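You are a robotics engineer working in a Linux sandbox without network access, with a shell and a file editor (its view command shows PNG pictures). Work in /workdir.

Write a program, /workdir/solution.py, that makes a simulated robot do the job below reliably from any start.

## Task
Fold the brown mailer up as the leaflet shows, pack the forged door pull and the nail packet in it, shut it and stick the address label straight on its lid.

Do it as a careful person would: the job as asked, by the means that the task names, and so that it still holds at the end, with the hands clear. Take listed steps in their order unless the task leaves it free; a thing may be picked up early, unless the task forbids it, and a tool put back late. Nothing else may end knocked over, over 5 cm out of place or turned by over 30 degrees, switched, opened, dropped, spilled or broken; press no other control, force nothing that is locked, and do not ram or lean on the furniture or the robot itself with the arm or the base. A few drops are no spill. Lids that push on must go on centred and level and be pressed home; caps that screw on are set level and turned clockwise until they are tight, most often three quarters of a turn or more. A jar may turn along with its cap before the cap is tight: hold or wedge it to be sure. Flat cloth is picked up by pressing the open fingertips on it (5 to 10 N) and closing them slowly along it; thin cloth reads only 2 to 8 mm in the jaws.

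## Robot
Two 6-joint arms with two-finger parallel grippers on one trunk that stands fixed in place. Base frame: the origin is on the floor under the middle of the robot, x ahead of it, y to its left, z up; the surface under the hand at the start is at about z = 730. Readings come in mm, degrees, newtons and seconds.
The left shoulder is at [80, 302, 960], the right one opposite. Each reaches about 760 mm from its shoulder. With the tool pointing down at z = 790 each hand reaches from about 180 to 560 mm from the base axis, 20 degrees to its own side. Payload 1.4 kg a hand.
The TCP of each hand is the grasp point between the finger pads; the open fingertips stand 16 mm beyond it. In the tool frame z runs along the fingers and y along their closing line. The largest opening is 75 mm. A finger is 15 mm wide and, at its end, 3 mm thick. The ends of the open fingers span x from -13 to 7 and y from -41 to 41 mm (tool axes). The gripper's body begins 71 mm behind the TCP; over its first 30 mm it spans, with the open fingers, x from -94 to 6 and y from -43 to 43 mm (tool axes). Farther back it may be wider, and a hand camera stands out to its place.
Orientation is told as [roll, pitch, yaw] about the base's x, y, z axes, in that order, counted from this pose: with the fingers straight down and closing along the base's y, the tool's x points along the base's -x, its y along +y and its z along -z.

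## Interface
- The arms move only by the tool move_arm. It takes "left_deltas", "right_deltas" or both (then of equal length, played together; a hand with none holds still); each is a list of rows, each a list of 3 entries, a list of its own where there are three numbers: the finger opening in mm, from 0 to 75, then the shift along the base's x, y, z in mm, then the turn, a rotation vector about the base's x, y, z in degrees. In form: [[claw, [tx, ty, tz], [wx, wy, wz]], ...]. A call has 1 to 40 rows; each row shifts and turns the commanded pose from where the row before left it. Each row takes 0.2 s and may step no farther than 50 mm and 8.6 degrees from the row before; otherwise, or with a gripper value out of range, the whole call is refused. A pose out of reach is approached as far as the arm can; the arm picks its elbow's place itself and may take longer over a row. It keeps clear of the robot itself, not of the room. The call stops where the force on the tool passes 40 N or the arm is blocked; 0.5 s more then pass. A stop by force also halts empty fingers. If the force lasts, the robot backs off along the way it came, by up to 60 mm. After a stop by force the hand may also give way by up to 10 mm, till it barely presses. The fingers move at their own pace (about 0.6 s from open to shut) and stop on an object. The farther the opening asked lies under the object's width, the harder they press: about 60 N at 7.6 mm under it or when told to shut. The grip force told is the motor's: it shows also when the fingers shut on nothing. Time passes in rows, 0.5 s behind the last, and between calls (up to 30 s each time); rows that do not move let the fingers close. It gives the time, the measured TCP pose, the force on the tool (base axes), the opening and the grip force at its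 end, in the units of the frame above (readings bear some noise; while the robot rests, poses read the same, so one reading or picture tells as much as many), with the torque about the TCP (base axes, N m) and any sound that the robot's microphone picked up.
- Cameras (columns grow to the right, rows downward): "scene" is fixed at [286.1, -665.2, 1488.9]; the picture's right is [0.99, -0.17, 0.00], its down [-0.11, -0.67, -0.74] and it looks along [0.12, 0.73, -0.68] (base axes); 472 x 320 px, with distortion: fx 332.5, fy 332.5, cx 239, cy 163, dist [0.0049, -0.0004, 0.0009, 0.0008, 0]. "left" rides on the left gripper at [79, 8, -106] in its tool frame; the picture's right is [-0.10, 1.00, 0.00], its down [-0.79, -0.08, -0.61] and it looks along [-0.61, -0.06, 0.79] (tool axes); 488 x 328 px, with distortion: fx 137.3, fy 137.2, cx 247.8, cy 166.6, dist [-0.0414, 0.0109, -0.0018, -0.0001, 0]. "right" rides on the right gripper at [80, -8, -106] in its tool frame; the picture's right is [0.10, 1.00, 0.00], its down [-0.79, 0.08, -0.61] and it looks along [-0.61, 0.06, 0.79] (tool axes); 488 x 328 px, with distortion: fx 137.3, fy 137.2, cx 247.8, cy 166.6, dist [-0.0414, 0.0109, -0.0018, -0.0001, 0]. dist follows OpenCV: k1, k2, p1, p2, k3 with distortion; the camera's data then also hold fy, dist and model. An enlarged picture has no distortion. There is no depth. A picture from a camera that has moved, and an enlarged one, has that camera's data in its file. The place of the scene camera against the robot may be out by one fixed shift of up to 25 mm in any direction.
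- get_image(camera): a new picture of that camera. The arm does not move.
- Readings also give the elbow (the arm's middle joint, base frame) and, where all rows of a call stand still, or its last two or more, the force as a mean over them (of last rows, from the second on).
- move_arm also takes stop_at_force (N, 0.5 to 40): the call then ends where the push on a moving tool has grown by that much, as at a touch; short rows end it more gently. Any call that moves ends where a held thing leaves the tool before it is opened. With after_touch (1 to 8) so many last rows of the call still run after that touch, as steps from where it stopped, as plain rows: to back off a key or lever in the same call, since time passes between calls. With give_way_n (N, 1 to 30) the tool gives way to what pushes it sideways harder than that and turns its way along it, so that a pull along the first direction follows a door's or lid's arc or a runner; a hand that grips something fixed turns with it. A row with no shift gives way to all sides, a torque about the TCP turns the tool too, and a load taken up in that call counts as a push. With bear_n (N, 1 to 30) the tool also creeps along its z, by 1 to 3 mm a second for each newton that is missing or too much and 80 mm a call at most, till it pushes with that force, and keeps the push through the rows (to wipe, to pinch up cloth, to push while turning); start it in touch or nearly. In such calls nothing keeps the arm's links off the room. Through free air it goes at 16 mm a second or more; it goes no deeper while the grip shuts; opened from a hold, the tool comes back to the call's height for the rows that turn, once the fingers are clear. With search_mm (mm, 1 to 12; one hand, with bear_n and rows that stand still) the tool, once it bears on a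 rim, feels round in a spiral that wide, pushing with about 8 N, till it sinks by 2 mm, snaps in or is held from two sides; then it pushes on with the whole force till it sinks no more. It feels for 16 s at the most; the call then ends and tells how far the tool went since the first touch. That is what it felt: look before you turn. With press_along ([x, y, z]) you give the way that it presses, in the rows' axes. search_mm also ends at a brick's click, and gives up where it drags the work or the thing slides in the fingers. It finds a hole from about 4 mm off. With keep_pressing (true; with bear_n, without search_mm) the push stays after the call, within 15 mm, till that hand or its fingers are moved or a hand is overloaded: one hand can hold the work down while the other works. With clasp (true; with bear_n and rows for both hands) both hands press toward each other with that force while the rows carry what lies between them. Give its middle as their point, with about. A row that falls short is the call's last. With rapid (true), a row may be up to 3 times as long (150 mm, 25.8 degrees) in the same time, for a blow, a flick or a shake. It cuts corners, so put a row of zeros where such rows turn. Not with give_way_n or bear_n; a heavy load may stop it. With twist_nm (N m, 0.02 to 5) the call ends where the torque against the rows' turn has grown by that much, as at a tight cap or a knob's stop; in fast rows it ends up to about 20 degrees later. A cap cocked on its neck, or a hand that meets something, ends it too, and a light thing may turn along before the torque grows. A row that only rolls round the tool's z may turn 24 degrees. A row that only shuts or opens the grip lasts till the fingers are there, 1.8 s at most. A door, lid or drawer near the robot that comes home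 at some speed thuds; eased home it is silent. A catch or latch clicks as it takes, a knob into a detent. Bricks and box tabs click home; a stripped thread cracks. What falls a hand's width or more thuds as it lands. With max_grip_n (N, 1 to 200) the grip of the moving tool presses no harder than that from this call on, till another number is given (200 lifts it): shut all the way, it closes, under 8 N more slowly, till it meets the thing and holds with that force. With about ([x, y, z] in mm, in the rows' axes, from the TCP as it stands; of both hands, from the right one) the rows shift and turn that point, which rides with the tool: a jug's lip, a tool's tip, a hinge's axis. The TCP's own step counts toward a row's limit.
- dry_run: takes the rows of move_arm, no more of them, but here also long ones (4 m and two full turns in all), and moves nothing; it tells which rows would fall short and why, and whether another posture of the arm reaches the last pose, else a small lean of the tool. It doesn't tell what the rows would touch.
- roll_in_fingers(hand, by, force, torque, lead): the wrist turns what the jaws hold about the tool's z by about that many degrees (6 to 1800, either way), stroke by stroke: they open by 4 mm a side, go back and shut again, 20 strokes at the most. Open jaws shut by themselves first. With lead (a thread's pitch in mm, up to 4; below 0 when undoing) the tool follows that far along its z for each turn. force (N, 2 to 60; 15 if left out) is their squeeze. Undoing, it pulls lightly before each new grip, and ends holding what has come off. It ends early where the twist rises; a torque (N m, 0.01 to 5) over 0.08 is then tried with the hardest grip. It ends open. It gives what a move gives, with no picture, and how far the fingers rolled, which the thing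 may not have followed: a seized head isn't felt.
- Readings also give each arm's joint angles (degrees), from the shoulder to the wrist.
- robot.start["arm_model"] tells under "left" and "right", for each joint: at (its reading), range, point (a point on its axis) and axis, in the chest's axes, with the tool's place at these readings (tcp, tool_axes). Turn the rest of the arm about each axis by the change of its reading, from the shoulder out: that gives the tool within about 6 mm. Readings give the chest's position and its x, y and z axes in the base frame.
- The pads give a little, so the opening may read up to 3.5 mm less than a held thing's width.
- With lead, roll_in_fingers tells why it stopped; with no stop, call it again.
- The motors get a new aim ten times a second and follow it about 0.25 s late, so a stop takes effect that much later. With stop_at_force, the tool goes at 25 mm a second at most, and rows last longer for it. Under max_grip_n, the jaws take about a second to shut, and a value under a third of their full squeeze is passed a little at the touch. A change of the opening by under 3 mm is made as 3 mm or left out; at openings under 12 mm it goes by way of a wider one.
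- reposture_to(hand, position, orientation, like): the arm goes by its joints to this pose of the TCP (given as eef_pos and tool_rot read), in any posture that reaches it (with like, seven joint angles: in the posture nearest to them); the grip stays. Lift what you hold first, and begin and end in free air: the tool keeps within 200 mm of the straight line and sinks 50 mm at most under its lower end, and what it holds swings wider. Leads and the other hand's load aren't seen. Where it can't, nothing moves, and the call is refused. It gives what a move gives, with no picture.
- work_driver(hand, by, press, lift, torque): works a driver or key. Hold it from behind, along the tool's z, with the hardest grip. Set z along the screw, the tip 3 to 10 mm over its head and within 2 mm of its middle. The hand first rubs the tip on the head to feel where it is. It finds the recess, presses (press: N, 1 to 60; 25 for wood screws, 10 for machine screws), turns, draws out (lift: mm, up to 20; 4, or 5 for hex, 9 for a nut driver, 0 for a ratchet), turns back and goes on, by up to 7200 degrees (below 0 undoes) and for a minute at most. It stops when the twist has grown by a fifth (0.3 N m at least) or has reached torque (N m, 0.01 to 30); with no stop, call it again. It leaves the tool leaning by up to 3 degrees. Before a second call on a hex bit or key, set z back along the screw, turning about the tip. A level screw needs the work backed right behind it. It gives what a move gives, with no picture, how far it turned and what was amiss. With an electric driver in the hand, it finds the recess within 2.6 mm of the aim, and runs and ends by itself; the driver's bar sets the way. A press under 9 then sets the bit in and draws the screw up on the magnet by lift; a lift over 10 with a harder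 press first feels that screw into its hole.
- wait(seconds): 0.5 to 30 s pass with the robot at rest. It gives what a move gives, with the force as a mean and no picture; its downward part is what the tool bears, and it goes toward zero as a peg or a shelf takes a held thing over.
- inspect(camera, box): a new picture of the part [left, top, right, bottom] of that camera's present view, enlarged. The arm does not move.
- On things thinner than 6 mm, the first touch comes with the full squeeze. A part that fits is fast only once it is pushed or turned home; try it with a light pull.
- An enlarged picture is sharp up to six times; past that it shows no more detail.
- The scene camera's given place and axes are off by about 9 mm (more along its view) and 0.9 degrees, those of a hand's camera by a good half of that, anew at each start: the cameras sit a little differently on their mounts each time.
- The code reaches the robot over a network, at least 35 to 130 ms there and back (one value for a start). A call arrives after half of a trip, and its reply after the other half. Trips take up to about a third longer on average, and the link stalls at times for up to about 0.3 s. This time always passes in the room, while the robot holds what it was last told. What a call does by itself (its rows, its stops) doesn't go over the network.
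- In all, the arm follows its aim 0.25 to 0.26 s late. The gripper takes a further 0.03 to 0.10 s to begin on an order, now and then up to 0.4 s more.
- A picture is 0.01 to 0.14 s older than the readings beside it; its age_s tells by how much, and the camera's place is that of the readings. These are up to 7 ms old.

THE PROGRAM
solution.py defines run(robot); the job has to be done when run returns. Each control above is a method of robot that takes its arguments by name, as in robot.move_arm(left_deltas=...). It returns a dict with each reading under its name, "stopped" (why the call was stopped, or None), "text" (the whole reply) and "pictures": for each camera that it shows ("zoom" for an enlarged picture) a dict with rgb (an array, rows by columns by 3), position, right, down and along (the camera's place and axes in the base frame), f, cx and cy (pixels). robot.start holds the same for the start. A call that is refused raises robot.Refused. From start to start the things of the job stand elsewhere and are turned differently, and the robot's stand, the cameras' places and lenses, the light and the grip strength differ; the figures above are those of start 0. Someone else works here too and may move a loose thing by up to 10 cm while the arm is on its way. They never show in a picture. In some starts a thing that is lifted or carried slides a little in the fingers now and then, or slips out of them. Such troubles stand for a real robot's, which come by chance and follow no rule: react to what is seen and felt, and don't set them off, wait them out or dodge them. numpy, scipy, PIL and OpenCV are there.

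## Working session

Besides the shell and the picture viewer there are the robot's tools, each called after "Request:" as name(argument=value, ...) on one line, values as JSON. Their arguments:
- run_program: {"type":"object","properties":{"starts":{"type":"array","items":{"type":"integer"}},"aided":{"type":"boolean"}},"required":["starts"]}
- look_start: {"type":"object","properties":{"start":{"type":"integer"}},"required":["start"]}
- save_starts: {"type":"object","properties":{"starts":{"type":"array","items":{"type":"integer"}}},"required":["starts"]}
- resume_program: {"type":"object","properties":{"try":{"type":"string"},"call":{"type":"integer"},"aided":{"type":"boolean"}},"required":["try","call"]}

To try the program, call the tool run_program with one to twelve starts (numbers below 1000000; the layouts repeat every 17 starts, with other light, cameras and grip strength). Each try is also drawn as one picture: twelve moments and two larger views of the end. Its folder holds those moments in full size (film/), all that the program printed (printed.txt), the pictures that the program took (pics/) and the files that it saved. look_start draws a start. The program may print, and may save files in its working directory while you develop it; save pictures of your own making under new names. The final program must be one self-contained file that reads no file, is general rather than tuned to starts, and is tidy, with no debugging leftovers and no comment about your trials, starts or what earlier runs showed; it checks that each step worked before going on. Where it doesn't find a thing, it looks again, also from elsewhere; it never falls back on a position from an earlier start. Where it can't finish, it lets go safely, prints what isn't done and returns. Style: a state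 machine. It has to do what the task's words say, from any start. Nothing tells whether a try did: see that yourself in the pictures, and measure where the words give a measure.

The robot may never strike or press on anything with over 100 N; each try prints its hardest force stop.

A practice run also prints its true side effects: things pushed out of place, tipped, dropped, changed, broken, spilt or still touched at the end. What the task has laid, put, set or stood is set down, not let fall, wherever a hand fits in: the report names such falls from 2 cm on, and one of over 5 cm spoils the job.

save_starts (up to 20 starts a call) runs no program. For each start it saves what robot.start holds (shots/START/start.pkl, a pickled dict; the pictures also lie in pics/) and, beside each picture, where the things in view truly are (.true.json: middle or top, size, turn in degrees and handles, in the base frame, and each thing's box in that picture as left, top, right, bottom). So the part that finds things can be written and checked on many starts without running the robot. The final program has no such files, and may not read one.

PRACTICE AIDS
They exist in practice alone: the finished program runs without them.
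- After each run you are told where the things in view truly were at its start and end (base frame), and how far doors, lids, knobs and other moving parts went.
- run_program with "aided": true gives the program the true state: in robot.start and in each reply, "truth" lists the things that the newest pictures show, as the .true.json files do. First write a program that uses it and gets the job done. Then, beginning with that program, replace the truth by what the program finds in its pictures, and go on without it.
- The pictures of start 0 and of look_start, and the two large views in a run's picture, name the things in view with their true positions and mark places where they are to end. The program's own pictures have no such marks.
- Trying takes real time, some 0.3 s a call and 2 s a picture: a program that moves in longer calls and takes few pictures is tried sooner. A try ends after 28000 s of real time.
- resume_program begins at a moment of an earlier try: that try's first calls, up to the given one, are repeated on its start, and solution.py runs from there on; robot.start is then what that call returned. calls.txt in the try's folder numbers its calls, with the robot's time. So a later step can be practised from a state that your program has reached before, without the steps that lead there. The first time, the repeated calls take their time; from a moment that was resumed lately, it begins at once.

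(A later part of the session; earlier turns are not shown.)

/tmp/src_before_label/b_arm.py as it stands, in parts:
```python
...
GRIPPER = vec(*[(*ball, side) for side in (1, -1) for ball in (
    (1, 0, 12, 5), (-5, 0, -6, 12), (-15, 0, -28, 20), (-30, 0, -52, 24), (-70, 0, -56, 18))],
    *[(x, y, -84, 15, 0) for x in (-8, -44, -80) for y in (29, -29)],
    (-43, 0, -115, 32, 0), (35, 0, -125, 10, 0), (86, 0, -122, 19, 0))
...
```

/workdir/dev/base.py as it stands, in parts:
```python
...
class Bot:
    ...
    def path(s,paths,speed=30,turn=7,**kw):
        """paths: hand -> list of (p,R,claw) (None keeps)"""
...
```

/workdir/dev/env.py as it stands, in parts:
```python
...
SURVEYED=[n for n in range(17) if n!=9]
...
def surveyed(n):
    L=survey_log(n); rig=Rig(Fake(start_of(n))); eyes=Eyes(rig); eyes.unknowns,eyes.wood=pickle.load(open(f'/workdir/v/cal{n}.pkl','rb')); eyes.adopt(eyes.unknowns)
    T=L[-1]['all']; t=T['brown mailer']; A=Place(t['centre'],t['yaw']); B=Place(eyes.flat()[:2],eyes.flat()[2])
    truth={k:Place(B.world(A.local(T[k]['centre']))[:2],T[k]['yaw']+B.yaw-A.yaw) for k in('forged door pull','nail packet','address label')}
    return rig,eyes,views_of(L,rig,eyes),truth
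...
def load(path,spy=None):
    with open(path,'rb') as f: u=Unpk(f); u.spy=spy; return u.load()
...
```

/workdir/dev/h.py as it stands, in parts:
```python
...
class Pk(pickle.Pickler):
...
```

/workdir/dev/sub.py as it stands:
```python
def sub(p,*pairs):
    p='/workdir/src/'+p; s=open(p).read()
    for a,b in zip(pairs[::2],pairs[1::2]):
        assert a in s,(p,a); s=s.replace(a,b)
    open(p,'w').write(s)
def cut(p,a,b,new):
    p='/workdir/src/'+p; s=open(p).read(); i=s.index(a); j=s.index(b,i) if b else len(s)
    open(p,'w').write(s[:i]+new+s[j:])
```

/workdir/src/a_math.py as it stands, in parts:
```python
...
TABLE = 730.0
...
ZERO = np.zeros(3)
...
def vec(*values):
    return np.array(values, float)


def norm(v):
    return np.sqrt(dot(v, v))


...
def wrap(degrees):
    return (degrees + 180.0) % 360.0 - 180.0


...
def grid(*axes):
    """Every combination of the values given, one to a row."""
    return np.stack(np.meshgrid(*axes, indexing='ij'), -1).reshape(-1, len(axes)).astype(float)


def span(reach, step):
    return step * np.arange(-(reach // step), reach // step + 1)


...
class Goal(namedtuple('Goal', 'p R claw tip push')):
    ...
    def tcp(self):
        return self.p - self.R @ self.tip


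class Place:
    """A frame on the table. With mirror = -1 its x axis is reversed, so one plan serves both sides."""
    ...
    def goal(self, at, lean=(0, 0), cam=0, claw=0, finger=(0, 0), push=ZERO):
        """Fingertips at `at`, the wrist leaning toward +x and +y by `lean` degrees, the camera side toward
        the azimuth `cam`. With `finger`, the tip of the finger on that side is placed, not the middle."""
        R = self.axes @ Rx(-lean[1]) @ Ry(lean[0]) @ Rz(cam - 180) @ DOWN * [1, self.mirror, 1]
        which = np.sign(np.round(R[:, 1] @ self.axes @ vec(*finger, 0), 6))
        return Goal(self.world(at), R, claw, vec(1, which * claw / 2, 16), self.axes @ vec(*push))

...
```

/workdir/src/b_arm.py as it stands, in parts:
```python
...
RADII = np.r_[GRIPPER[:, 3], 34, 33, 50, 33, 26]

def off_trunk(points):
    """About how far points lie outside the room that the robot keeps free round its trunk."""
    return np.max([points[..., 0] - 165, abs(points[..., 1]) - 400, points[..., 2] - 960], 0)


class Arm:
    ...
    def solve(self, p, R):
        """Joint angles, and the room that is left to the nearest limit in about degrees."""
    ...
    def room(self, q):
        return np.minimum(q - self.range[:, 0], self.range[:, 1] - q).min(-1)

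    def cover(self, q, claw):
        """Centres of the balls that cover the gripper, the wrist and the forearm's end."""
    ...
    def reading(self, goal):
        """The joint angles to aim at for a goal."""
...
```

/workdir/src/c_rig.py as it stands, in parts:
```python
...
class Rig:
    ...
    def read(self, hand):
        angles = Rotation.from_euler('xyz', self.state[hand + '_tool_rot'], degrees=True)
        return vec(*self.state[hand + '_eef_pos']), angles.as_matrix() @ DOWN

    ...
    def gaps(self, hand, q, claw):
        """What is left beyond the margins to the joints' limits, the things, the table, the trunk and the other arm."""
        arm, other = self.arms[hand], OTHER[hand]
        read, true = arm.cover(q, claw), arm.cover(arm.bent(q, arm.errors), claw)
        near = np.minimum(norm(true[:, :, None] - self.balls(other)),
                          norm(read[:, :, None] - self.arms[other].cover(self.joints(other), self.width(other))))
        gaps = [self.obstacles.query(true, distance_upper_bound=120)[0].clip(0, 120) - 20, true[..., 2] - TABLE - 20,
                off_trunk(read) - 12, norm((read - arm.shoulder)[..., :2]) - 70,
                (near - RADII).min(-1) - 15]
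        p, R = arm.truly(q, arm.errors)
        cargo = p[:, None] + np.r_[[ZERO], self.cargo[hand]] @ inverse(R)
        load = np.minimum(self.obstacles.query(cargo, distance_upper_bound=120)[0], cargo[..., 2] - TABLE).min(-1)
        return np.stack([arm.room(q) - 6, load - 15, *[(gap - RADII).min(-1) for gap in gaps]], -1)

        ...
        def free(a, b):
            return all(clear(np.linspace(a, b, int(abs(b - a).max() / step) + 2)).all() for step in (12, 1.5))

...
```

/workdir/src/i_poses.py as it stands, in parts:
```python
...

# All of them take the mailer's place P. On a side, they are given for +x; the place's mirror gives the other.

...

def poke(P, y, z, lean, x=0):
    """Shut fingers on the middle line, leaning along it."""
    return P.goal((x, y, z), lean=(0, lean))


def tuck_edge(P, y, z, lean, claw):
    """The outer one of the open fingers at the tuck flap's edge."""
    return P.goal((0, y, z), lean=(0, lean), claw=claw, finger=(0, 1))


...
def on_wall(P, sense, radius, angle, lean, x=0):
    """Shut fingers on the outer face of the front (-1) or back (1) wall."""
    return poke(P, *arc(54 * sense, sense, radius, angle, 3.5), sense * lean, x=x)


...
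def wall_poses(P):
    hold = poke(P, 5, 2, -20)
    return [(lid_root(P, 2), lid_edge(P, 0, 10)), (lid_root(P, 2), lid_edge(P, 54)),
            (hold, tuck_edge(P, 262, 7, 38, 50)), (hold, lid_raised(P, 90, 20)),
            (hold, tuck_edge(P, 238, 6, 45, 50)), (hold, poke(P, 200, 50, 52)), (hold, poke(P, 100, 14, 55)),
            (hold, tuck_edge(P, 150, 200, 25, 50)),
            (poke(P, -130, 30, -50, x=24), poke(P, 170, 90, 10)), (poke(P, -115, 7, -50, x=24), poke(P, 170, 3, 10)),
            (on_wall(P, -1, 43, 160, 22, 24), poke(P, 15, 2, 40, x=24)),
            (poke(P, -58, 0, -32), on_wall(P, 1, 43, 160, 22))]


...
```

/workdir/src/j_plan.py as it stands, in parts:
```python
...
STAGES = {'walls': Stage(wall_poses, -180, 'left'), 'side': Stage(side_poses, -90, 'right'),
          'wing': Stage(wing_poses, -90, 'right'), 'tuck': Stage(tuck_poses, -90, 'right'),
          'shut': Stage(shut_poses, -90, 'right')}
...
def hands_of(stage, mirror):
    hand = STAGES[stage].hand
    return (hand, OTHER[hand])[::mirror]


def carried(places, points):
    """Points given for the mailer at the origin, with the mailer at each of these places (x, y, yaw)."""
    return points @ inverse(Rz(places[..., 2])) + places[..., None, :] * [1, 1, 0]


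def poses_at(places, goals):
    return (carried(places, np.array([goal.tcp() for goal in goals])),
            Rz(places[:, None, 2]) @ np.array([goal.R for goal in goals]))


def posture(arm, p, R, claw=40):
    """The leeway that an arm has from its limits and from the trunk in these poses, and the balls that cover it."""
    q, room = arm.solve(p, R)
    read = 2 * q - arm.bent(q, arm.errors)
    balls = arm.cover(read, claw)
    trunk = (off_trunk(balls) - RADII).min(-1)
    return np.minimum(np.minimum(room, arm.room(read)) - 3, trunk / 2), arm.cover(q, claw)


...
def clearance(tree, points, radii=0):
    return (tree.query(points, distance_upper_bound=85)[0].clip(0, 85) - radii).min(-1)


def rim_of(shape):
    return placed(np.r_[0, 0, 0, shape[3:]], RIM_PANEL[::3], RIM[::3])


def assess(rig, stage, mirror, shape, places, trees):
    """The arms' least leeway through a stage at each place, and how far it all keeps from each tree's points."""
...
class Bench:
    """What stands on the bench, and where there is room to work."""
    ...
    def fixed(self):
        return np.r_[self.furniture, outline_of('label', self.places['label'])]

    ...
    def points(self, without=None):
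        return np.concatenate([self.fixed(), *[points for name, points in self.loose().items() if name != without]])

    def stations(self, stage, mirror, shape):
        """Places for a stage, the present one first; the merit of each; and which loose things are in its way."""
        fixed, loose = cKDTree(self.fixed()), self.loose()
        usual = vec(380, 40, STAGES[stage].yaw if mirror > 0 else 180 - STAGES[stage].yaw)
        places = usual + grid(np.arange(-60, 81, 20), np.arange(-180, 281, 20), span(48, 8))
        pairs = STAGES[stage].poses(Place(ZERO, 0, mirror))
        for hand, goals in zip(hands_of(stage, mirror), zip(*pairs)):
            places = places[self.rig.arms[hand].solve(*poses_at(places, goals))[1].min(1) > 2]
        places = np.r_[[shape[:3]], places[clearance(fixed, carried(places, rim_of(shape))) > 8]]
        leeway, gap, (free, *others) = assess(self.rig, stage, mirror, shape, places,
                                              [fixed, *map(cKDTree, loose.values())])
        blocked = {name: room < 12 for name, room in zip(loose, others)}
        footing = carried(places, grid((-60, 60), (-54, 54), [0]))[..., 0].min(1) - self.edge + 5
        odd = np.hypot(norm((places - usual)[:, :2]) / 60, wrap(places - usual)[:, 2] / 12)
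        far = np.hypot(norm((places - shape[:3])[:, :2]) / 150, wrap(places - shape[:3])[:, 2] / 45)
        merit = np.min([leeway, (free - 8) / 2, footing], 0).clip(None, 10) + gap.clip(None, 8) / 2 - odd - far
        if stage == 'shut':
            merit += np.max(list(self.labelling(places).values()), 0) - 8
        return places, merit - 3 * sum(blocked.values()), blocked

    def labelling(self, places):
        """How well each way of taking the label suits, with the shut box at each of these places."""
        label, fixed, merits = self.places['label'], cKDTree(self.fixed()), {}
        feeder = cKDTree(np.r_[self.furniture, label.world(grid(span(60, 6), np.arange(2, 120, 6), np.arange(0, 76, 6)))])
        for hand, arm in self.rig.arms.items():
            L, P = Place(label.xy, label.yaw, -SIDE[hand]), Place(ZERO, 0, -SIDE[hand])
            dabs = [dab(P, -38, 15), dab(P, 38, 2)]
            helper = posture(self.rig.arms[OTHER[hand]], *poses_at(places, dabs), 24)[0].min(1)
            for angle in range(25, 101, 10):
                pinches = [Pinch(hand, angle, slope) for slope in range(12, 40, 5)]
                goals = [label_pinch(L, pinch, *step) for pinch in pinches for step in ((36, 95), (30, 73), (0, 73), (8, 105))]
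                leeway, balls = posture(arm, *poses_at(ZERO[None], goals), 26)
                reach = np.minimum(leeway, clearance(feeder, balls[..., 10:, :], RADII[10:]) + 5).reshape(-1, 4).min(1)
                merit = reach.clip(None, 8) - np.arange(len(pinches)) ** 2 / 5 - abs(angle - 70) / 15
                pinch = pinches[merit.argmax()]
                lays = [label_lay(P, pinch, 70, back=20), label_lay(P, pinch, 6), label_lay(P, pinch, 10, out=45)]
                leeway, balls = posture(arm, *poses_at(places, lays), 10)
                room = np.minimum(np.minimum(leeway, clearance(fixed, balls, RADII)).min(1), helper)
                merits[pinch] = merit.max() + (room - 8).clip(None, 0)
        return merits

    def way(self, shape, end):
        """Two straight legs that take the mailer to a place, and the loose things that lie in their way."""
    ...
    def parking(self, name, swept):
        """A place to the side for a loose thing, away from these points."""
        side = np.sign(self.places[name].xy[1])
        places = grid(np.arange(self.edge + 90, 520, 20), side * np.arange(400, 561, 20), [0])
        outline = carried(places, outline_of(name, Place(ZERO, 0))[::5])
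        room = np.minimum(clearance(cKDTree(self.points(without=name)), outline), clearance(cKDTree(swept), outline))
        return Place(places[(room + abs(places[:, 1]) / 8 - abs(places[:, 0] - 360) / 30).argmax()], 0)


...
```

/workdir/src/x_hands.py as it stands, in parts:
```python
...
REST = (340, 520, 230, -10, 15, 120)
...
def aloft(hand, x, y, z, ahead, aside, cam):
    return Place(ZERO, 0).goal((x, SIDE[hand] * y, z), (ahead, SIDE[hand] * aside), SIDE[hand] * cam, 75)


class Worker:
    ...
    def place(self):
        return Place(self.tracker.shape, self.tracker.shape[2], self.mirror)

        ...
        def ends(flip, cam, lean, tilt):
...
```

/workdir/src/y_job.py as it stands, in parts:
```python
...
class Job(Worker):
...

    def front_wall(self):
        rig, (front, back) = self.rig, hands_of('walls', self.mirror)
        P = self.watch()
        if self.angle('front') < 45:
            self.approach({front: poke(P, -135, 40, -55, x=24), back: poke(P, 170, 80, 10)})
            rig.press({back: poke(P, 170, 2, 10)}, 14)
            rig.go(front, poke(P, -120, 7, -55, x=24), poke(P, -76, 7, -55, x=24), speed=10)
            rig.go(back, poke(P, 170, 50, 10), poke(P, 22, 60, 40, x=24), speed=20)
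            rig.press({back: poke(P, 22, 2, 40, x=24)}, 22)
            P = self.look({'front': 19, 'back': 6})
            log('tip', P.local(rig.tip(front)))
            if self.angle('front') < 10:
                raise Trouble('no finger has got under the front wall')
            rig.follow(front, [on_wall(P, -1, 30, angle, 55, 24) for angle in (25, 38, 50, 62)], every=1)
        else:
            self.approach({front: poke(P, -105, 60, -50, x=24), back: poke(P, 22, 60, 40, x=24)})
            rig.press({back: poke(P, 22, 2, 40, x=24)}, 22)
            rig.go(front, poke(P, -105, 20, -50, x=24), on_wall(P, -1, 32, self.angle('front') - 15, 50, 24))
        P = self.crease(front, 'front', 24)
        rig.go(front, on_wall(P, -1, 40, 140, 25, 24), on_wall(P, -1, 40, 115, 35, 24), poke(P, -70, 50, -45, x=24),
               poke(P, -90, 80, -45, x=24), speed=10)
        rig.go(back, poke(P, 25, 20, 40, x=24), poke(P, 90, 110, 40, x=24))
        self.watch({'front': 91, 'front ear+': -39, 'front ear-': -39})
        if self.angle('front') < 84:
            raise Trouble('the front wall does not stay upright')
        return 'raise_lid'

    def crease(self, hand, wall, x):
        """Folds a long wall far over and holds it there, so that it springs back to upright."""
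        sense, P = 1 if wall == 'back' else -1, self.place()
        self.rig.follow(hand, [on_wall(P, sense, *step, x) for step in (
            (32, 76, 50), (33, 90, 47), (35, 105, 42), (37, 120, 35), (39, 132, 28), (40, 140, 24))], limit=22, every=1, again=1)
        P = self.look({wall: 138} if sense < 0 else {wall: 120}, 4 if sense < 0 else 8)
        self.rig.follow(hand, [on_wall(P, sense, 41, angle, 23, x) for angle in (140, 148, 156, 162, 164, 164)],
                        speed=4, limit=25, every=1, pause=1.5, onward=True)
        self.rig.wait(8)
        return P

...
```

```bash
cd /workdir && export OMP_NUM_THREADS=1 && python3 - <<'E'
exec(open('/workdir/dev/sub.py').read())
sub('b_arm.py', '''def off_trunk(points):
    """About how far points lie outside the room that the robot keeps free round its trunk."""
    return np.max([points[..., 0] - 165, abs(points[..., 1]) - 400, points[..., 2] - 960], 0)
''', '''def in_bounds(points):
    """About how far points lie from the room that the robot keeps free round its trunk, and from the bench's ends."""
    x, y, z = np.moveaxis(points, -1, 0)
    return np.minimum(np.max([x - 165, abs(y) - 400, z - 960], 0), 665 - abs(y))
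''')
sub('c_rig.py', 'off_trunk(read)', 'in_bounds(read)')
sub('j_plan.py', 'off_trunk(balls)', 'in_bounds(balls)', "side * np.arange(400, 561, 20)", "side * np.arange(380, 521, 20)")
sub('i_poses.py', "(poke(P, -130, 30, -50, x=24), poke(P, 170, 90, 10)), (poke(P, -115, 7, -50, x=24), poke(P, 170, 3, 10)),", "(poke(P, -135, 40, -55, x=BESIDE), poke(P, 170, 80, 10)), (poke(P, -120, 7, -55, x=BESIDE), poke(P, 170, 3, 10)),",
 "(on_wall(P, -1, 43, 160, 22, 24), poke(P, 15, 2, 40, x=24)),", "(on_wall(P, -1, 43, 160, 22, BESIDE), poke(P, 22, 2, 40, x=BESIDE)),",
 "# All of them take", "BESIDE = 24     # where a finger meets the front wall beside its notch\n\n# All of them take")
s = open('src/y_job.py').read()
a, b = s.index('    def front_wall'), s.index('    def crease')
import re
body = s[a:b].replace('x=24', 'x=BESIDE').replace(', 24)', ', BESIDE)')
open('src/y_job.py', 'w').write(s[:a] + body + s[b:]); print(body.count('BESIDE'))
E
cat > dev/st.py <<'E'
exec(open('/workdir/dev/env.py').read())
def benches():
    for n in SURVEYED:
        f = f'/workdir/v/bench{n}.pkl'
        if not os.path.exists(f):
            rig, eyes, V, T = surveyed(n); b = Bench(rig, V, {'pull': T['forged door pull'], 'packet': T['nail packet'], 'label': T['address label']})
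            rig.robot = None; rig.state = {k: v for k, v in rig.state.items() if k != 'pictures'}
            with open(f, 'wb') as o: Pk(o).dump((b, eyes.flat()))
        yield (n, *load(f))
E
cat > /tmp/w.py <<'E'
exec(open('/workdir/dev/st.py').read())
for n, b, flat in benches():
    out = []
    for BESIDE in (24, -24):
        best = max(((m, *b.stations('walls', m, flat)) for m in (1, -1)), key=lambda o: o[2].max()); k = best[2].argmax()
        lee, gap, (free,) = assess(b.rig, 'walls', best[0], flat, best[1][k:k + 1], [cKDTree(b.fixed())])
        out.append(f'{best[0]:2} {best[1][k].round()} merit {best[2][k]:.1f} lee {lee[0]:.0f} gap {gap[0]:.0f} free {free[0]:.0f}')
    print(n, round(b.edge), *out, sep=' | ')
arm = b.rig.arms['left']; print(in_bounds(arm.cover(arm.reading(aloft('left', *REST)), 75)) - RADII)
E
python3 /tmp/w.py
```

```text
18
0 | 266 | -1 [360.  60. 352.] merit 4.4 lee 12 gap 3 free 30 | -1 [380.  60. 360.] merit 4.7 lee 10 gap 3 free 35
1 | 202 | -1 [340.  80. 360.] merit 2.3 lee 11 gap 3 free 35 | -1 [320.  80. 360.] merit 2.1 lee 13 gap 3 free 30
2 | 194 | -1 [340.  20. 352.] merit 5.2 lee 11 gap 3 free 35 | -1 [340.  20. 352.] merit 5.2 lee 11 gap 3 free 29
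3 | 250 | -1 [320.  40. 360.] merit 5.8 lee 15 gap 3 free 30 | -1 [320.  40. 360.] merit 5.8 lee 15 gap 3 free 30
4 | 198 | -1 [340.  20. 352.] merit 7.3 lee 8 gap 3 free 35 | -1 [340.  20. 352.] merit 7.9 lee 8 gap 3 free 33
5 | 266 | -1 [360.  60. 360.] merit 9.3 lee 13 gap 3 free 33 | -1 [340.  40. 352.] merit 8.9 lee 13 gap 3 free 35
6 | 230 | -1 [360.  40. 360.] merit 3.5 lee 11 gap 3 free 35 | -1 [380.  60. 360.] merit 3.5 lee 10 gap 3 free 31
7 | 218 | -1 [380.  60. 360.] merit 10.2 lee 10 gap 3 free 35 | -1 [380.  60. 360.] merit 10.2 lee 10 gap 3 free 35
8 | 266 | -1 [340. 120. 352.] merit 3.8 lee 9 gap 3 free 25 | -1 [340. 120. 344.] merit -5.5 lee 1 gap 3 free 6
10 | 198 | -1 [340.   0. 360.] merit 8.5 lee 9 gap 3 free 35 | -1 [320.   0. 352.] merit 9.2 lee 11 gap 3 free 35
11 | 226 | -1 [320.  20. 360.] merit 6.7 lee 13 gap 3 free 35 | -1 [320. -20. 352.] merit 4.8 lee 9 gap 3 free 35
12 | 206 | -1 [340.  80. 360.] merit 3.2 lee 15 gap 3 free 30 | -1 [360.  40. 368.] merit 3.7 lee 10 gap 3 free 34
13 | 270 |  1 [ 360.    0. -196.] merit 7.2 lee 9 gap 3 free 33 |  1 [ 360.    0. -196.] merit 7.2 lee 9 gap 3 free 33
14 | 210 | -1 [340. 120. 344.] merit -6.9 lee -5 gap 3 free -2 | -1 [320.  80. 344.] merit -12.4 lee 9 gap 3 free -14
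15 | 222 | -1 [380.  60. 360.] merit 4.5 lee 10 gap 3 free 35 | -1 [380.  60. 360.] merit 4.5 lee 10 gap 3 free 35
16 | 202 | -1 [340. 140. 352.] merit -7.4 lee 3 gap 3 free 10 | -1 [320. 160. 352.] merit -7.1 lee 2 gap 3 free 17
[115.6 109.3 104.4 107.2 145.1 138.8 131.7 125.  124.3 149.5  95.1 124.3 124.7 142.1 154.2 159.9 114.8  70.5  20.3 101.7  57.7  79.  146.6 192.1]
```

```bash
cd /workdir && export OMP_NUM_THREADS=1 && cat >> dev/st.py <<'E'
def why(b, stage, m, shape, place):
    pairs = STAGES[stage].poses(Place(ZERO, 0, m)); fixed = cKDTree(b.fixed()); out = []
    for hand, goals in zip(hands_of(stage, m), zip(*pairs)):
        arm = b.rig.arms[hand]; p, R = poses_at(place[None], goals); lee, balls = posture(arm, p, R); q, room = arm.solve(p, R)
        free = clearance(fixed, balls, RADII)[0]; tr = (in_bounds(balls) - RADII).min(-1)[0]
        out.append(f'{hand}: room {room.min():.0f}@{room.argmin()} bounds {tr.min():.0f}@{tr.argmin()} free {free.min():.0f}@{free.argmin()}')
    return ' '.join(out) + f' rim {clearance(fixed, carried(place[None], rim_of(shape)))[0]:.0f}'
E
cat > /tmp/w.py <<'E'
exec(open('/workdir/dev/st.py').read())
for n, b, flat in benches():
    if n not in (8, 14, 16): continue
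    print(n, b.places['label'].xy, b.places['label'].yaw, flat[:3])
    for m in (1, -1):
        places = vec(380, 40, -180 if m > 0 else 0) + grid(np.arange(-90, 81, 10), np.arange(-100, 241, 15), span(60, 5))
        pairs = STAGES['walls'].poses(Place(ZERO, 0, m))
        for hand, goals in zip(hands_of('walls', m), zip(*pairs)): places = places[b.rig.arms[hand].solve(*poses_at(places, goals))[1].min(1) > 2]
        lee, gap, (free,) = assess(b.rig, 'walls', m, flat, places, [cKDTree(b.fixed())])
        k = np.minimum(lee, (free - 8) / 2).argmax(); print('  ', m, places[k], round(lee[k]), round(free[k]), why(b, 'walls', m, flat, places[k]))
E
python3 /tmp/w.py
```

```text
8 [ 436.2 -123.4] -123.44140665702866 [369.  115.1 -60.4]
   1 [ 290.  -30. -185.] -3 -1 left: room 33@8 bounds 3@10 free -1@0 right: room 19@3 bounds -12@10 free 8@0 rim 2
   -1 [310. 135.   0.] 10 33 right: room 13@0 bounds 17@10 free 33@8 left: room 18@7 bounds 17@10 free 35@0 rim 85
14 [ 377.2 -122.1] -87.57674882091635 [353.9 153.2  26.4]
   1 [ 310.  -15. -185.] 8 -17 left: room 33@8 bounds 23@10 free -17@0 right: room 17@3 bounds 8@10 free -16@9 rim 2
   -1 [300. 105.  -5.] -3 1 right: room 27@8 bounds -14@8 free 1@9 left: room 19@7 bounds 17@10 free 35@0 rim 56
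16 [ 355.9 -213. ] -92.75134237835536 [253.1  28.4 -63.8]
   1 [ 310.   90. -185.] 1 -12 left: room 36@9 bounds 23@10 free 35@0 right: room 4@3 bounds 8@10 free -12@5 rim 4
   -1 [300. 150.   0.] 4 16 right: room 9@0 bounds 7@10 free 16@9 left: room 17@7 bounds 7@10 free 35@0 rim 80
```

```bash
cd /workdir && export OMP_NUM_THREADS=1 && cat > /tmp/w.py <<'E'
exec(open('/workdir/dev/st.py').read())
B = {n: (b, flat) for n, b, flat in benches() if n in (8, 14, 16)}
base = wall_poses
for cam, lx, ly, x in [(0, 0, 55, 24), (-25, 0, 55, 24), (-40, 0, 55, 24), (-55, 0, 55, 24), (-40, 0, 55, -24), (-40, 0, 50, 24), (-60, 0, 48, 24), (-90, 0, 45, 24), (-40, 15, 55, -24), (-40, -15, 55, 24)]:
    def poses(P):
        pairs = base(P)
        for k, (y, z) in ((8, (-128, 30)), (9, (-116, 7))): pairs[k] = (P.goal((x, y, z), lean=(lx, -ly), cam=cam), pairs[k][1])
        return pairs
    STAGES['walls'] = STAGES['walls']._replace(poses=poses); out = []
    for n, (b, flat) in B.items():
        m = -1; places = vec(380, 40, 0) + grid(np.arange(-100, 21, 10), np.arange(20, 161, 15), np.arange(-30, 21, 5))
        pairs = poses(Place(ZERO, 0, m))
        lee, gap, (free,) = assess(b.rig, 'walls', m, flat, places, [cKDTree(b.fixed())])
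        k = np.minimum(lee, (free - 8) / 2).argmax(); out.append(f'{places[k].astype(int)} {lee[k]:.0f} {free[k]:.0f}')
    g = pairs[9][0]; low = ((g.tcp() + GRIPPER[:, :3] @ g.R.T)[:, 2] - GRIPPER[:, 3] - TABLE)[10:].min()
    print((cam, lx, ly, x), *out, f'low {low:.0f}', sep=' | ')
E
python3 /tmp/w.py
```

```text
(0, 0, 55, 24) | [310 120   0] 10 29 | [300 105  -5] -3 1 | [300 150   0] 4 19 | low 26
(-25, 0, 55, 24) | [330 120  -5] 13 35 | [300 165  -5] 0 12 | [310 135   0] 10 27 | low 31
(-40, 0, 55, 24) | [320 105   0] 15 35 | [310 150  -5] 6 16 | [330 120  -5] 13 32 | low 22
(-55, 0, 55, 24) | [320 105   0] 15 35 | [320 135 -10] 9 25 | [320 120   0] 13 35 | low 10
(-40, 0, 55, -24) | [320 120 -10] 9 27 | [310 165 -15] -0 12 | [320 135  -5] 11 35 | low 22
(-40, 0, 50, 24) | [320 105   0] 15 35 | [320 150 -10] 6 23 | [320 120   0] 13 35 | low 35
(-60, 0, 48, 24) | [320 105   0] 15 35 | [320 135 -10] 9 33 | [320 105   0] 15 35 | low 26
(-90, 0, 45, 24) | [320 105   0] 15 35 | [320 135  -5] 11 32 | [330 105  -5] 14 34 | low 25
(-40, 15, 55, -24) | [320 120  -5] 12 35 | [310 165 -10] 3 17 | [320 120  -5] 12 35 | low 10
(-40, -15, 55, 24) | [320 120  -5] 12 34 | [310 165 -10] 3 17 | [320 135  -5] 11 35 | low 29
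```

```bash
cd /workdir && export OMP_NUM_THREADS=1 && python3 - <<'E'
exec(open('/workdir/dev/sub.py').read())
sub('i_poses.py', """def poke(P, y, z, lean, x=0):
    \"\"\"Shut fingers on the middle line, leaning along it.\"\"\"
    return P.goal((x, y, z), lean=(0, lean))
""", """def poke(P, y, z, lean, x=0):
    \"\"\"Shut fingers on the middle line, leaning along it.\"\"\"
    return P.goal((x, y, z), lean=(0, lean))


def at_front(P, y, z):
    \"\"\"Shut fingers on their way under the front wall. While they are far out, the hand is rolled to need less room.\"\"\"
    return P.goal((BESIDE, y, z), lean=(0, -55), cam=np.interp(y, (-118, -76), (-40, 0)))
""", "(poke(P, -135, 40, -55, x=BESIDE), poke(P, 170, 80, 10)), (poke(P, -120, 7, -55, x=BESIDE), poke(P, 170, 3, 10)),",
"(at_front(P, -128, 38), poke(P, 170, 80, 10)), *[(at_front(P, y, 8), poke(P, 170, 3, 10)) for y in (-118, -97, -76)],")
sub('y_job.py', "poke(P, -135, 40, -55, x=BESIDE)", "at_front(P, -128, 38)", "poke(P, -120, 7, -55, x=BESIDE), poke(P, -76, 7, -55, x=BESIDE)", "at_front(P, -118, 8), at_front(P, -76, 7)",
 "poke(P, -105, 60, -50, x=BESIDE)", "at_front(P, -105, 60)", "poke(P, -105, 20, -50, x=BESIDE)", "at_front(P, -100, 20)")
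cut('j_plan.py', "    def stations(self", "    def labelling(self", '''    def stations(self, stage, mirror, shape):
        """Places for a stage, the present one first; the merit of each; and which loose things are in its way."""
        fixed, loose = cKDTree(self.fixed()), {name: cKDTree(points) for name, points in self.loose().items()}
        usual = vec(380, 40, STAGES[stage].yaw if mirror > 0 else 180 - STAGES[stage].yaw)

        def rate(places):
            leeway, gap, (free, *others) = assess(self.rig, stage, mirror, shape, places, [fixed, *loose.values()])
            blocked = {name: room < 12 for name, room in zip(loose, others)}
            footing = carried(places, grid((-60, 60), (-54, 54), [0]))[..., 0].min(1) - self.edge + 5
            odd = np.hypot(norm((places - usual)[:, :2]) / 60, wrap(places - usual)[:, 2] / 12)
            far = np.hypot(norm((places - shape[:3])[:, :2]) / 150, wrap(places - shape[:3])[:, 2] / 45)
            merit = np.min([leeway, (free - 8) / 2, footing], 0).clip(None, 10) + gap.clip(None, 8) / 2 - odd - far
            if stage == 'shut':
                merit += np.max(list(self.labelling(places).values()), 0) - 8
            return places, merit - 3 * sum(blocked.values()), blocked

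        places = usual + grid(np.arange(-80, 81, 20), np.arange(-180, 281, 20), span(48, 8))
        pairs = STAGES[stage].poses(Place(ZERO, 0, mirror))
        for hand, goals in zip(hands_of(stage, mirror), zip(*pairs)):
            places = places[self.rig.arms[hand].solve(*poses_at(places, goals))[1].min(1) > 2]
        places, merit, _ = rate(np.r_[[shape[:3]], places[clearance(fixed, carried(places, rim_of(shape))) > 8]])
        nearby = places[np.argsort(-merit)[:3], None] + grid(span(7, 7), span(7, 7), span(3, 3))
        return rate(np.r_[places[:1], nearby.reshape(-1, 3)])

''')
E
cat > /tmp/w.py <<'E'
exec(open('/workdir/dev/st.py').read())
for n, b, flat in benches():
    t = time.time(); best = max(((m, *b.stations('walls', m, flat)) for m in (1, -1)), key=lambda o: o[2].max()); k = best[2].argmax()
    print(n, best[0], best[1][k].round(), f'{best[2][k]:.1f}', why(b, 'walls', best[0], flat, best[1][k]) if best[2][k] < 3 else '', f'{time.time() - t:.1f}s', end='; ')
E
python3 /tmp/w.py; cat src/f_fit.py src/e_view.py; cat dev/track.py | cut -c1-260
```

```text
0 -1 [367.  40. 360.] 4.8  2.8s; 1 -1 [320.  20. 360.] 7.1  4.0s; 2 -1 [347.  20. 352.] 5.3  4.1s; 3 -1 [320.  -7. 363.] 8.4  3.4s; 4 -1 [340.  27. 352.] 8.6  3.4s; 5 -1 [367.  40. 357.] 9.5  1.6s; 6 1 [ 320.   -7. -183.] 7.0  2.1s; 7 -1 [367.  47. 360.] 10.4  4.5s; 8 -1 [340.  93. 352.] 8.8  1.4s; 10 -1 [333.   0. 360.] 9.1  1.9s; 11 -1 [340.  27. 368.] 7.0  1.4s; 12 -1 [373.  47. 349.] 4.7  4.7s; 13 1 [ 347.   -7. -191.] 8.8  0.7s; 14 -1 [320. 147. 352.] -0.9 right: room 11@0 bounds 2@10 free 10@10 left: room 12@7 bounds 43@12 free 35@0 rim 85 1.3s; 15 -1 [320. -13. 360.] 6.5  3.7s; 16 -1 [313. 127. 360.] 4.8  1.8s; 

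# ---------------------------------------------------------------- finding the mailer in pictures

SHADOW = 0.5
# Points on the mailer's edges that one view shows: which of RIM they are, their place on the flat blank, the way
# out across the edge as the view sees it, and whether more card lies behind them.
Edges = namedtuple('Edges', 'index flat across backed')
# Such edges, the pixel at which each was found (not a number if it was not), the way across it, and how clear it is.
Pairs = namedtuple('Pairs', 'edges pixels normal merit')


def first_panel(origin, targets, R, t, skip):
    """The nearest panel, but for `skip`, on the ray through each target, and how far behind the target it lies."""
    start, way = apply(inverse(R), origin - t), np.einsum('pji,nj->npi', R, unit(targets - origin))
    far = -start[:, 2] / np.where(abs(way[..., 2]) < 1e-6, 1e-6, way[..., 2])
    panels = np.arange(len(R))
    meets = (panel_at((start + far[..., None] * way).clip(-999, 999)) == panels) & (far > 0) & (panels != skip[:, None])
    far = np.where(meets, far, np.inf)
    return far.argmin(1), far.min(1) - norm(targets - origin)


def edges_of(view, shape, anywhere=False):
    R, t = frames(shape)
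    own = R[RIM_PANEL]
    points, out, normal = apply(own, RIM) + t[RIM_PANEL], apply(own, RIM_OUT), own[..., 2]
    sight, far = unit(points - view.position), norm(points - view.position)
    across = unit(np.cross(np.cross(normal, out), sight))
    across *= np.where(dot(across, out) < 0, -1, 1)[:, None]
    face = CARD / 2 * np.clip(8 * dot(across, normal), -1, 1)[:, None]
    gap = np.maximum(2.5, 2 * far / view.focus[0])[:, None]
    _, cover = first_panel(view.position, points - 1.5 * out, R, t, RIM_PANEL)
    behind, depth = first_panel(view.position, points + face * normal + gap * across, R, t, RIM_PANEL)
    backed = np.isfinite(depth)
    flush = backed & (abs(dot(normal, R[behind, :, 2])) > cos(25)) & (depth * abs(dot(sight, normal)) < 6)
    flush |= (RIM_NEXT >= 0) & (norm(apply(R[RIM_NEXT], RIM + 8 * RIM_OUT) + t[RIM_NEXT] - points - 8 * out) < 3.5)
    shown = (cover > -1) & (depth > -3 * gap[:, 0]) & ~flush
    shown &= anywhere | (sample(view.depth, view.pixels(points)) > far + 15)
    shown &= norm(np.cross(np.cross(normal, out), sight)) > 0.25
    return Edges(np.nonzero(shown)[0], (RIM + face * UP)[shown], across[shown], backed[shown])


def edge_strength(view, points, edges, nudge, reach):
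    """How much each point's surroundings look like its edge, at offsets across it of up to about `reach` mm."""
    at, far = view.pixels(points, nudge), norm(points - view.position)
    along = unit(view.pixels(points + np.cross(edges.across, unit(points - view.position)), nudge) - at)
    normal = along[:, ::-1] * [1, -1]
    normal *= np.sign(dot(normal, view.pixels(points + edges.across, nudge) - at))[:, None]
    reach = np.clip(reach * view.focus[0] / np.median(far), 2.5, 40)
    step = max(0.5, reach / 14)
    offsets = span(reach + 8 * step, step)
    line = at[:, None] + offsets[:, None] * normal[:, None]
    card, light = (sum(sample(image, line + k * step * along[:, None]) for k in (-3, 0, 3)) / 3
                   for image in (view.card, view.light))
    card[~(sample(view.depth, line) > far[:, None] - 10)] = np.nan
    card[light < np.fmax.accumulate(light, 1) - np.where(edges.backed, 9, SHADOW)[:, None]] *= 0
    fall, shade = (-6.3 * ndimage.gaussian_filter1d(values, 2.5, order=1, truncate=2.4) for values in (card, light))
    on_card = ndimage.minimum_filter1d(np.nan_to_num(card), 7) > 0.35
    strength = np.where(edges.backed[:, None], abs(shade) / 0.16 * on_card, fall)
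    strength[np.isnan(fall)] = np.nan
    return at, normal, offsets[6:-6], strength[:, 6:-6]


def match(view, shape, nudge, reach):
    """Pairs the edges that a view should show with those that it does."""
    edges = edges_of(view, shape)
    if len(edges.index) < 3:
        return None
    at, normal, offsets, strength = edge_strength(view, placed(shape, RIM_PANEL[edges.index], edges.flat), edges,
                                                  nudge, reach)
    open_to_view = np.isfinite(strength[:, len(offsets) // 2]) & (sample(view.light, at - 2 * normal) > view.gloom)
    strength = np.nan_to_num(strength)
    before, here, after = strength[:, :-2], strength[:, 1:-1], strength[:, 2:]
    merit = np.where((here >= before) & (here > after) & (before > 0) & (after > 0) & (here > 0.35),
                     np.minimum(here, 1) * (1 - 0.6 * (offsets[1:-1] / offsets[-1]) ** 2), 0)
    best = np.arange(len(at)), merit.argmax(1)
    vertex = (before - after)[best] / np.minimum(2 * (before - 2 * here + after)[best], -1e-6)
    offset = np.where(merit[best] > 0, offsets[1:-1][best[1]] + vertex * (offsets[1] - offsets[0]), np.nan)
    keep = open_to_view | np.isfinite(offset)
    return Pairs(Edges(*[column[keep] for column in edges]), (at + offset[:, None] * normal)[keep], normal[keep],
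                 merit[best][keep])


class Fit:
    """The mailer's shape, and a nudge for each view, that lay its edges on those in the pictures.
    `spread` tells how far each entry of the shape may be from the guess."""

    def __init__(self, views, guess, spread, reach, start=None):
        self.views, self.guess, self.free = views, guess, np.nonzero(spread)[0]
        count = len(self.free)
        self.prior = np.diag(np.r_[spread[self.free] ** -2.0, np.zeros(6 * len(views))])
        self.slots = [np.arange(6) + count + 6 * k for k in range(len(views))]
        for view, slot in zip(views, self.slots):
            self.prior[np.ix_(slot, slot)] = np.linalg.inv(view.doubt)
        self.shape, self.nudges = (guess if start is None else start).copy(), np.zeros((len(views), 6))
        self.change = np.r_[(self.shape - guess)[self.free], self.nudges.ravel()]
        while True:
            self.matches = [match(view, self.shape, nudge, reach) for view, nudge in zip(views, self.nudges)]
            for _ in range(3):
                self.improve(reach)
            if reach < 3:
                break
            reach *= 0.75

    def improve(self, reach):
        count = len(self.free)
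        self.evidence, pull = np.zeros_like(self.prior), self.prior @ self.change
        self.expected, self.found = np.zeros((2, len(self.views), len(NAMES)))
        shapes = self.shape + 0.05 * np.r_[np.zeros((1, len(self.shape))), np.eye(len(self.shape))[self.free]]
        for k, (view, nudge, pairs) in enumerate(zip(self.views, self.nudges, self.matches)):
            if pairs is None:
                continue
            edges, targets, normal, _ = pairs
            points = placed(shapes, RIM_PANEL[edges.index], edges.flat)
            miss = dot(np.r_[view.pixels(points, nudge), view.pixels(points[0], nudge + 0.05 * np.eye(6))] - targets,
                       normal)
            slope, miss = np.nan_to_num(miss[1:] - miss[0]).T / 0.05, np.nan_to_num(miss[0], nan=999)
            scale = view.focus[0] / norm(points[0] - view.position)
            noise = np.hypot(0.7, 0.6 * scale) * np.where(edges.backed, 1.5, 1)
            trust = 1 / (1 + (miss / np.maximum(noise, reach * scale / 5)) ** 2) ** 1.5
            weight = trust / (2 * noise) ** 2 / max(1, reach / 4)
            slot = np.r_[np.arange(count), self.slots[k]]
            self.evidence[np.ix_(slot, slot)] += slope.T @ (slope * weight[:, None])
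            pull[slot] += slope.T @ (weight * miss)
            self.expected[k], self.found[k] = (np.bincount(RIM_PANEL[edges.index], values, len(NAMES))
                                               for values in (None, abs(miss) < 1.5 * noise))
        self.change -= np.linalg.solve(self.evidence + self.prior, pull)
        self.shape[self.free] = self.guess[self.free] + self.change[:count]
        self.nudges = self.change[count:].reshape(-1, 6)

    def share(self):
        """The part of the expected edges that was found."""
        return self.found.sum() / max(self.expected.sum(), 1)


def search(views, shape, moves, width):
    """Scores shifts and turns of the whole mailer by how far card lies inside its outline and none outside."""
    score, yaws = np.zeros(len(moves)), np.unique(moves[:, 2])
    for view in views:
        edges = edges_of(view, shape, anywhere=True)
        pick = np.nonzero(~edges.backed)[0]
        pick = pick[::len(pick) // 90 + 1]
        points = placed(shape, RIM_PANEL[edges.index[pick]], edges.flat[pick]) - shape[:3] * [1, 1, 0]
        blur = cv2.GaussianBlur(view.card, (0, 0), 0.4 * width * view.focus[0] / norm(
            view.position - vec(*shape[:2], TABLE)))
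        blur[view.depth < 1e4] = np.nan
        for yaw in yaws:
            rows = moves[:, 2] == yaw
            origins = (shape[:3] + moves[rows])[:, None] * [1, 1, 0]
            inside, outside = (sample(blur, view.pixels(origins + (points + k * edges.across[pick]) @ Rz(yaw).T))
                               for k in (-width, width))
            score[rows] += np.nan_to_num(np.minimum(inside, 1 - outside) - 0.25).sum(1)
    return score


# ---------------------------------------------------------------- pictures

BENCH = grid(np.arange(280, 580, 12), np.arange(-400, 450, 12), [TABLE])


class View:
    """A picture, with the camera's place, the doubt in it, and how far each pixel sees before it meets the robot.
    A nudge is a shift and a turn of the camera."""

    def __init__(self, picture, camera, rig):
        self.camera, self.rgb = camera, picture['rgb']
        self.focus, self.centre = vec(picture['f'], picture.get('fy', picture['f'])), vec(picture['cx'], picture['cy'])
        self.distortion = vec(*picture.get('dist', [0] * 5))
        self.position, self.axes = vec(*picture['position']), vec(picture['right'], picture['down'], picture['along']).T
        if camera in HANDS:
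            p, R = rig.read(camera)
            self.joints, self.position, self.axes = rig.joints(camera), (self.position - p) @ R, R.T @ self.axes
        self.mount = self.position, turn(turn_of(self.axes))
        self.arms = {h: (rig.joints(h), rig.width(h)) for h in HANDS}
        self.load = ZERO
        self.doubt = self.depth = self.card = self.wood = None
        red, green, blue = np.log(cv2.GaussianBlur(self.rgb.astype(np.float32), (0, 0), 0.8) + 2).transpose(2, 0, 1)
        self.light, self.red, self.yellow = (red + green) / 2, red - green, green - blue
        self.gloom = np.percentile(self.light, 90) - 1.5

    def pixels(self, points, nudge=np.zeros(6)):
        seen = (points - self.position - nudge[..., None, :3]) @ (turn(nudge[..., 3:]) @ self.axes)
        x, y = (np.where(seen[..., 2] > 0.35 * norm(seen), seen[..., k], 1e4) / np.maximum(seen[..., 2], 1)
                for k in (0, 1))
        k1, k2, p1, p2, _ = self.distortion
        r2 = np.minimum(x * x + y * y, 9)
        scale = 1 + r2 * (k1 + k2 * r2) + 2 * (p1 * y.clip(-3, 3) + p2 * x.clip(-3, 3))
        return np.stack([x * scale + p2 * r2, y * scale + p1 * r2], -1) * self.focus + self.centre

    def rays(self, pixels):
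        flat = cv2.undistortPoints(((pixels - self.centre) / self.focus).reshape(-1, 1, 2), np.eye(3), self.distortion)
        return unit(np.c_[flat[:, 0], np.ones(len(flat))] @ self.axes.T).reshape(*pixels.shape[:-1], 3)

    def mask(self, centres, radii):
        rows, columns = self.light.shape
        rays = self.rays(grid(np.arange(1.5, rows, 4), np.arange(1.5, columns, 4))[:, ::-1])
        along = rays @ (centres - self.position).T
        meets = (along > 0) & (norm(centres - self.position) ** 2 - along ** 2 < radii ** 2)
        depth = np.where(meets, along, 1e4).min(1).reshape(-1, len(np.arange(1.5, columns, 4)))
        self.depth = cv2.resize(depth.astype(np.float32), (columns, rows), interpolation=cv2.INTER_NEAREST)

    def hide(self, points):
        """Marks also what lies behind these points as hidden."""
        depth = self.depth
        self.mask(points, 6)
        self.depth = np.minimum(depth, self.depth)

    def tint(self, wood):
        """Tells card from wood by colour: about 1 on card, and 0 or less on wood and all else."""
        light = sample(np.where(self.depth < 1e4, np.nan, self.light), self.pixels(BENCH))
        self.wood = vec(np.nanmedian(np.r_[light, self.gloom + 1.3]), *wood)
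        red, yellow = self.red - wood[0], self.yellow - wood[1]
        brown = np.clip((0.6 * red + 0.5 * yellow) / 0.068, -0.1, 1.25)
        self.card = (brown * np.clip((0.13 - abs(0.83 * red - 0.55 * yellow)) / 0.06, 0, 1)).astype(np.float32)


def sample(image, pixels):
    """An image's values at these pixels; not a number outside it."""
    at = pixels.reshape(-1, 2).clip(-9, 9999).astype(np.float32)
    at = np.r_[at, np.zeros((-len(at) % 1024 + 1024, 2), np.float32)].reshape(-1, 1024, 2)
    values = cv2.remap(image, at, None, cv2.INTER_LINEAR, borderValue=[np.nan] * 4)
    return values.reshape(-1, *image.shape[2:])[:pixels.size // 2].reshape(*pixels.shape[:-1], *image.shape[2:])
"""offline tracker test: python3 dev/track.py RUN [from to] ; env V=1 prints every look"""
exec(open('/workdir/dev/env.py').read())
def looks_of(run):
    K=pickle.load(open(f'/workdir/runs/{run}/looks.pkl','rb')); L={l['n']:l for l in pickle.load(open(f'/workdir/runs/{run}/log.pkl','rb'))}
    job=load(f'/workdir/runs/{run}/ck_{checkpoints(run)[1]}.pkl')['job']; rig,eyes=job.rig,job.eyes
    t=L[max(n for n in L if n<=checkpoints(run)[1])]['all']['brown mailer']; gauge=Place(t['centre'],t['yaw']),Place(eyes.flat(),eyes.flat()[2])
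    for k in K: k['true']=true_shape(L[k['n']]['all'],gauge)
    def views(k):
        eyes.adopt(k['unknowns']); eyes.wood=k['wood']; V=[]
        for j,load_ in enumerate(k['loads']):
            l=L[k['n']-len(k['loads'])+1+j]; rig.state=l['state']; v=View(l['pic'],l['cam'],rig); v.load=load_; V.append(eyes.locate(v))
        return V
    return K,views,eyes
def diff(a,b): return np.r_[(a-b)[:2],wrap(a-b)[2:]]
def show(d,lim=4): return f'({d[0]:.1f},{d[1]:.1f},{d[2]:.1f}) '+' '.join(f"{''.join(w[0] for w in n.split())}{n[-1] if n[-1] in '+-' else n[1]}{d[AT[n]]:.0f}" for n in NAMES[1:] if abs(d[AT[n]])>lim)
def chain(run,lo=0,hi=9999,verbose=False):
    K,views,eyes=looks_of(run); T=Tracker(eyes); last=None; out=[]
    for k in K:
        if not lo<=k['n']<=hi: continue
        T.shape=k['before'].copy() if last is None else np.where(abs(k['before']-last[0])<1e-6,last[1],k['before'])
        t0=time.process_time(); V=views(k); E=dict(k['expected']); w=k['where'].split('/')[0]
        if 'locked' in k: T.locked=k['locked']; T.lock({n:k['before'][AT[n]] for n in k['locked']})
        else:
            E={n:k['true'][AT[n]]+8*(-1)**k['n'] for n in NAMES[1:] if n in E or abs(k['true'][AT[n]]-T.shape[AT[n]])>15}; k['slide']=10 if k['slide']>12 else 4
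            for m in '+-':
                if k['true'][AT['inner'+m]]>80: T.lock({n.replace('*',m):a for n,a in CLICKED.items()})
        fit=T.estimate(V,T.guess(E),E,k['slide']); got=fit.shape; T.note=f'{fit.share():.2f}'
        last=k['true'] if 'got' not in k else k.get('next',k['got']),got; d=diff(got,k['true']); d[[AT[n] for n in T.locked]]=0; out.append(dict(k,got=got,d=d,share=fit.share(),cpu=time.process_time()-t0,note=T.note))
        if verbose: print(k['n'],k['where'].split('/')[0],show(d),out[-1]['note'],flush=True)
    return out
if __name__=='__main__' and len(sys.argv)>1:
    out=chain(sys.argv[1],*map(int,sys.argv[2:]),verbose=os.environ.get('V')); pickle.dump(out,open(f'/workdir/v/chain_{sys.argv[1]}.pkl','wb'))
    D=abs(np.array([o['d'] for o in out])); print(sys.argv[1],len(out),'cpu',round(np.mean([o['cpu'] for o in out]),1),'xy',np.percentile(norm(D[:,:2]),[50,90,100]),'yaw',np.percentile(D[:,2],[50,90,100]),'share',100*np.percentile([o['share'] for o in out],[0,
```

```bash
cd /workdir && export OMP_NUM_THREADS=1 && cat dev/tv.py | cut -c1-300; ./tr 081_start7 632 656 | cut -c1-1200
```

```text
"""python3 dev/tv.py RUN n[:t] ... : draws the fitted (or, with :t, true) shape on the three views of looks"""
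import sys; ARGS=sys.argv[1:]; sys.argv=sys.argv[:1]
exec(open('/workdir/dev/track.py').read())
run=ARGS[0]; K,views,eyes=looks_of(run); ims=[]
try: C={o['n']:o for o in pickle.load(open(f'/workdir/v/chain_{run}.pkl','rb'))}
except Exception: C={}
for a in ARGS[1:]:
    n=int(a.split(':')[0]); k=[k for k in K if k['n']==n][0]; V=views(k); shape=k['true'] if ':t' in a else C[n]['got']
    fit=Fit(V,shape,np.zeros(len(AT)),6)
    for v,nd,m in zip(V,fit.nudges,fit.matches):
        if os.environ.get('CAMS') and v.camera[0] not in os.environ['CAMS']: continue
        uv=v.pixels(placed(shape,RIM_PANEL,RIM),nd); uv=uv[(abs(uv)<900).all(1)]; lo,hi=uv.min(0).clip(0)-8,np.minimum(uv.max(0),v.light.shape[::-1])+8; c,h=(lo+hi)/2,max((hi-lo)/[1.33,1])/2; up=180/h
        M=np.array([[up,0,240-up*c[0]],[0,up,180-up*c[1]]]); im=cv2.warpAffine(np.dstack([(v.card.clip(0,1)*255).astype(np.uint8)]*3) if ':c' in a else v.rgb,M,(480,360),flags=cv2.INTER_CUBIC); e=edges_of(v,shape)
        for p,b in zip(v.pixels(placed(shape,RIM_PANEL[e.index],e.flat),nd),e.backed): cv2.circle(im,tuple(np.rint(M@[*p,1]).astype(int)),1,(0,255,255) if b else (0,255,0),-1)
        cv2.putText(im,a+' '+v.camera,(3,14),0,.5,(255,255,0),1); ims.append(im)
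montage(ims,int(os.environ.get('COLS',3)))
632 station:104/carry:154 lF[0 6 10] g3.4 rF[-2 1 -2] g75.0;633 carry:157/leave_wall:181 lF[0 6 10] g3.4 rF[-2 1 -1] g75.0;634 carry:157/leave_wall:182 lF[0 0 3] g30.6 rF[-1 1 0] g75.0;635 carry:157/leave_wall:183 lF[0 -1 -2] g30.4 rF[-2 2 0] g75.0;636 watch:66/face:73 lF[5 -4 3] g75.0 rF[-1 1 0] g75.0;637 watch:66/face:73 lF[4 -3 2] g75.0 rF[1 1 1] g75.0;#640 watch (405,45,-87) fr91 ba90 tu56 fe+90 be+90 w+95 o+90 t+81 i+98 fe-90 be-90 w-94 o-90 t-81 i-98 ERR [-9.2 -0.9 -2.9] 0.40 front:10 BAD;641 carry:152/retire:171 lF[-5 -4 -3] g75.0 rF[0 0 0] g75.0;642 take_wall:174/approach:168 lF[-3 -4 -3] g75.0 rF[-7 -8 -1] g33.8;643 carry:153/take_wall:175 lF[-4 -4 -2] g75.0 rF[0 -1 3] g33.8;644 carry:153/take_wall:176 lF[-3 -3 -1] g75.0 rF[0 -1 3] g33.8;645 carry:153/take_wall:177 lF[-2 -3 -1] g75.0 rF[-2 -2 7] g3.6;646 station:104/carry:154 lF[-2 -3 -1] g75.0 rF[-5 -4 6] g2.9;647 carry:157/leave_wall:181 lF[-3 -2 -1] g75.0 rF[-3 -5 6] g2.9;648 carry:157/leave_wall:182 lF[-1 -2 -2] g75.0 rF[0 1 3] g29.8;649 carry:157/leave_wall:183 lF[-2 -4 -2] g75.0 rF[1 1 -3] g29.8;650 watch:66/face:73 lF[-1 -2 -1] g75.0 rF[3 3 0] g75.0;651 watch:66/face:73 lF[1 0 2] g75.0 rF[1 2 0] g75.0;#654 watch (40
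```

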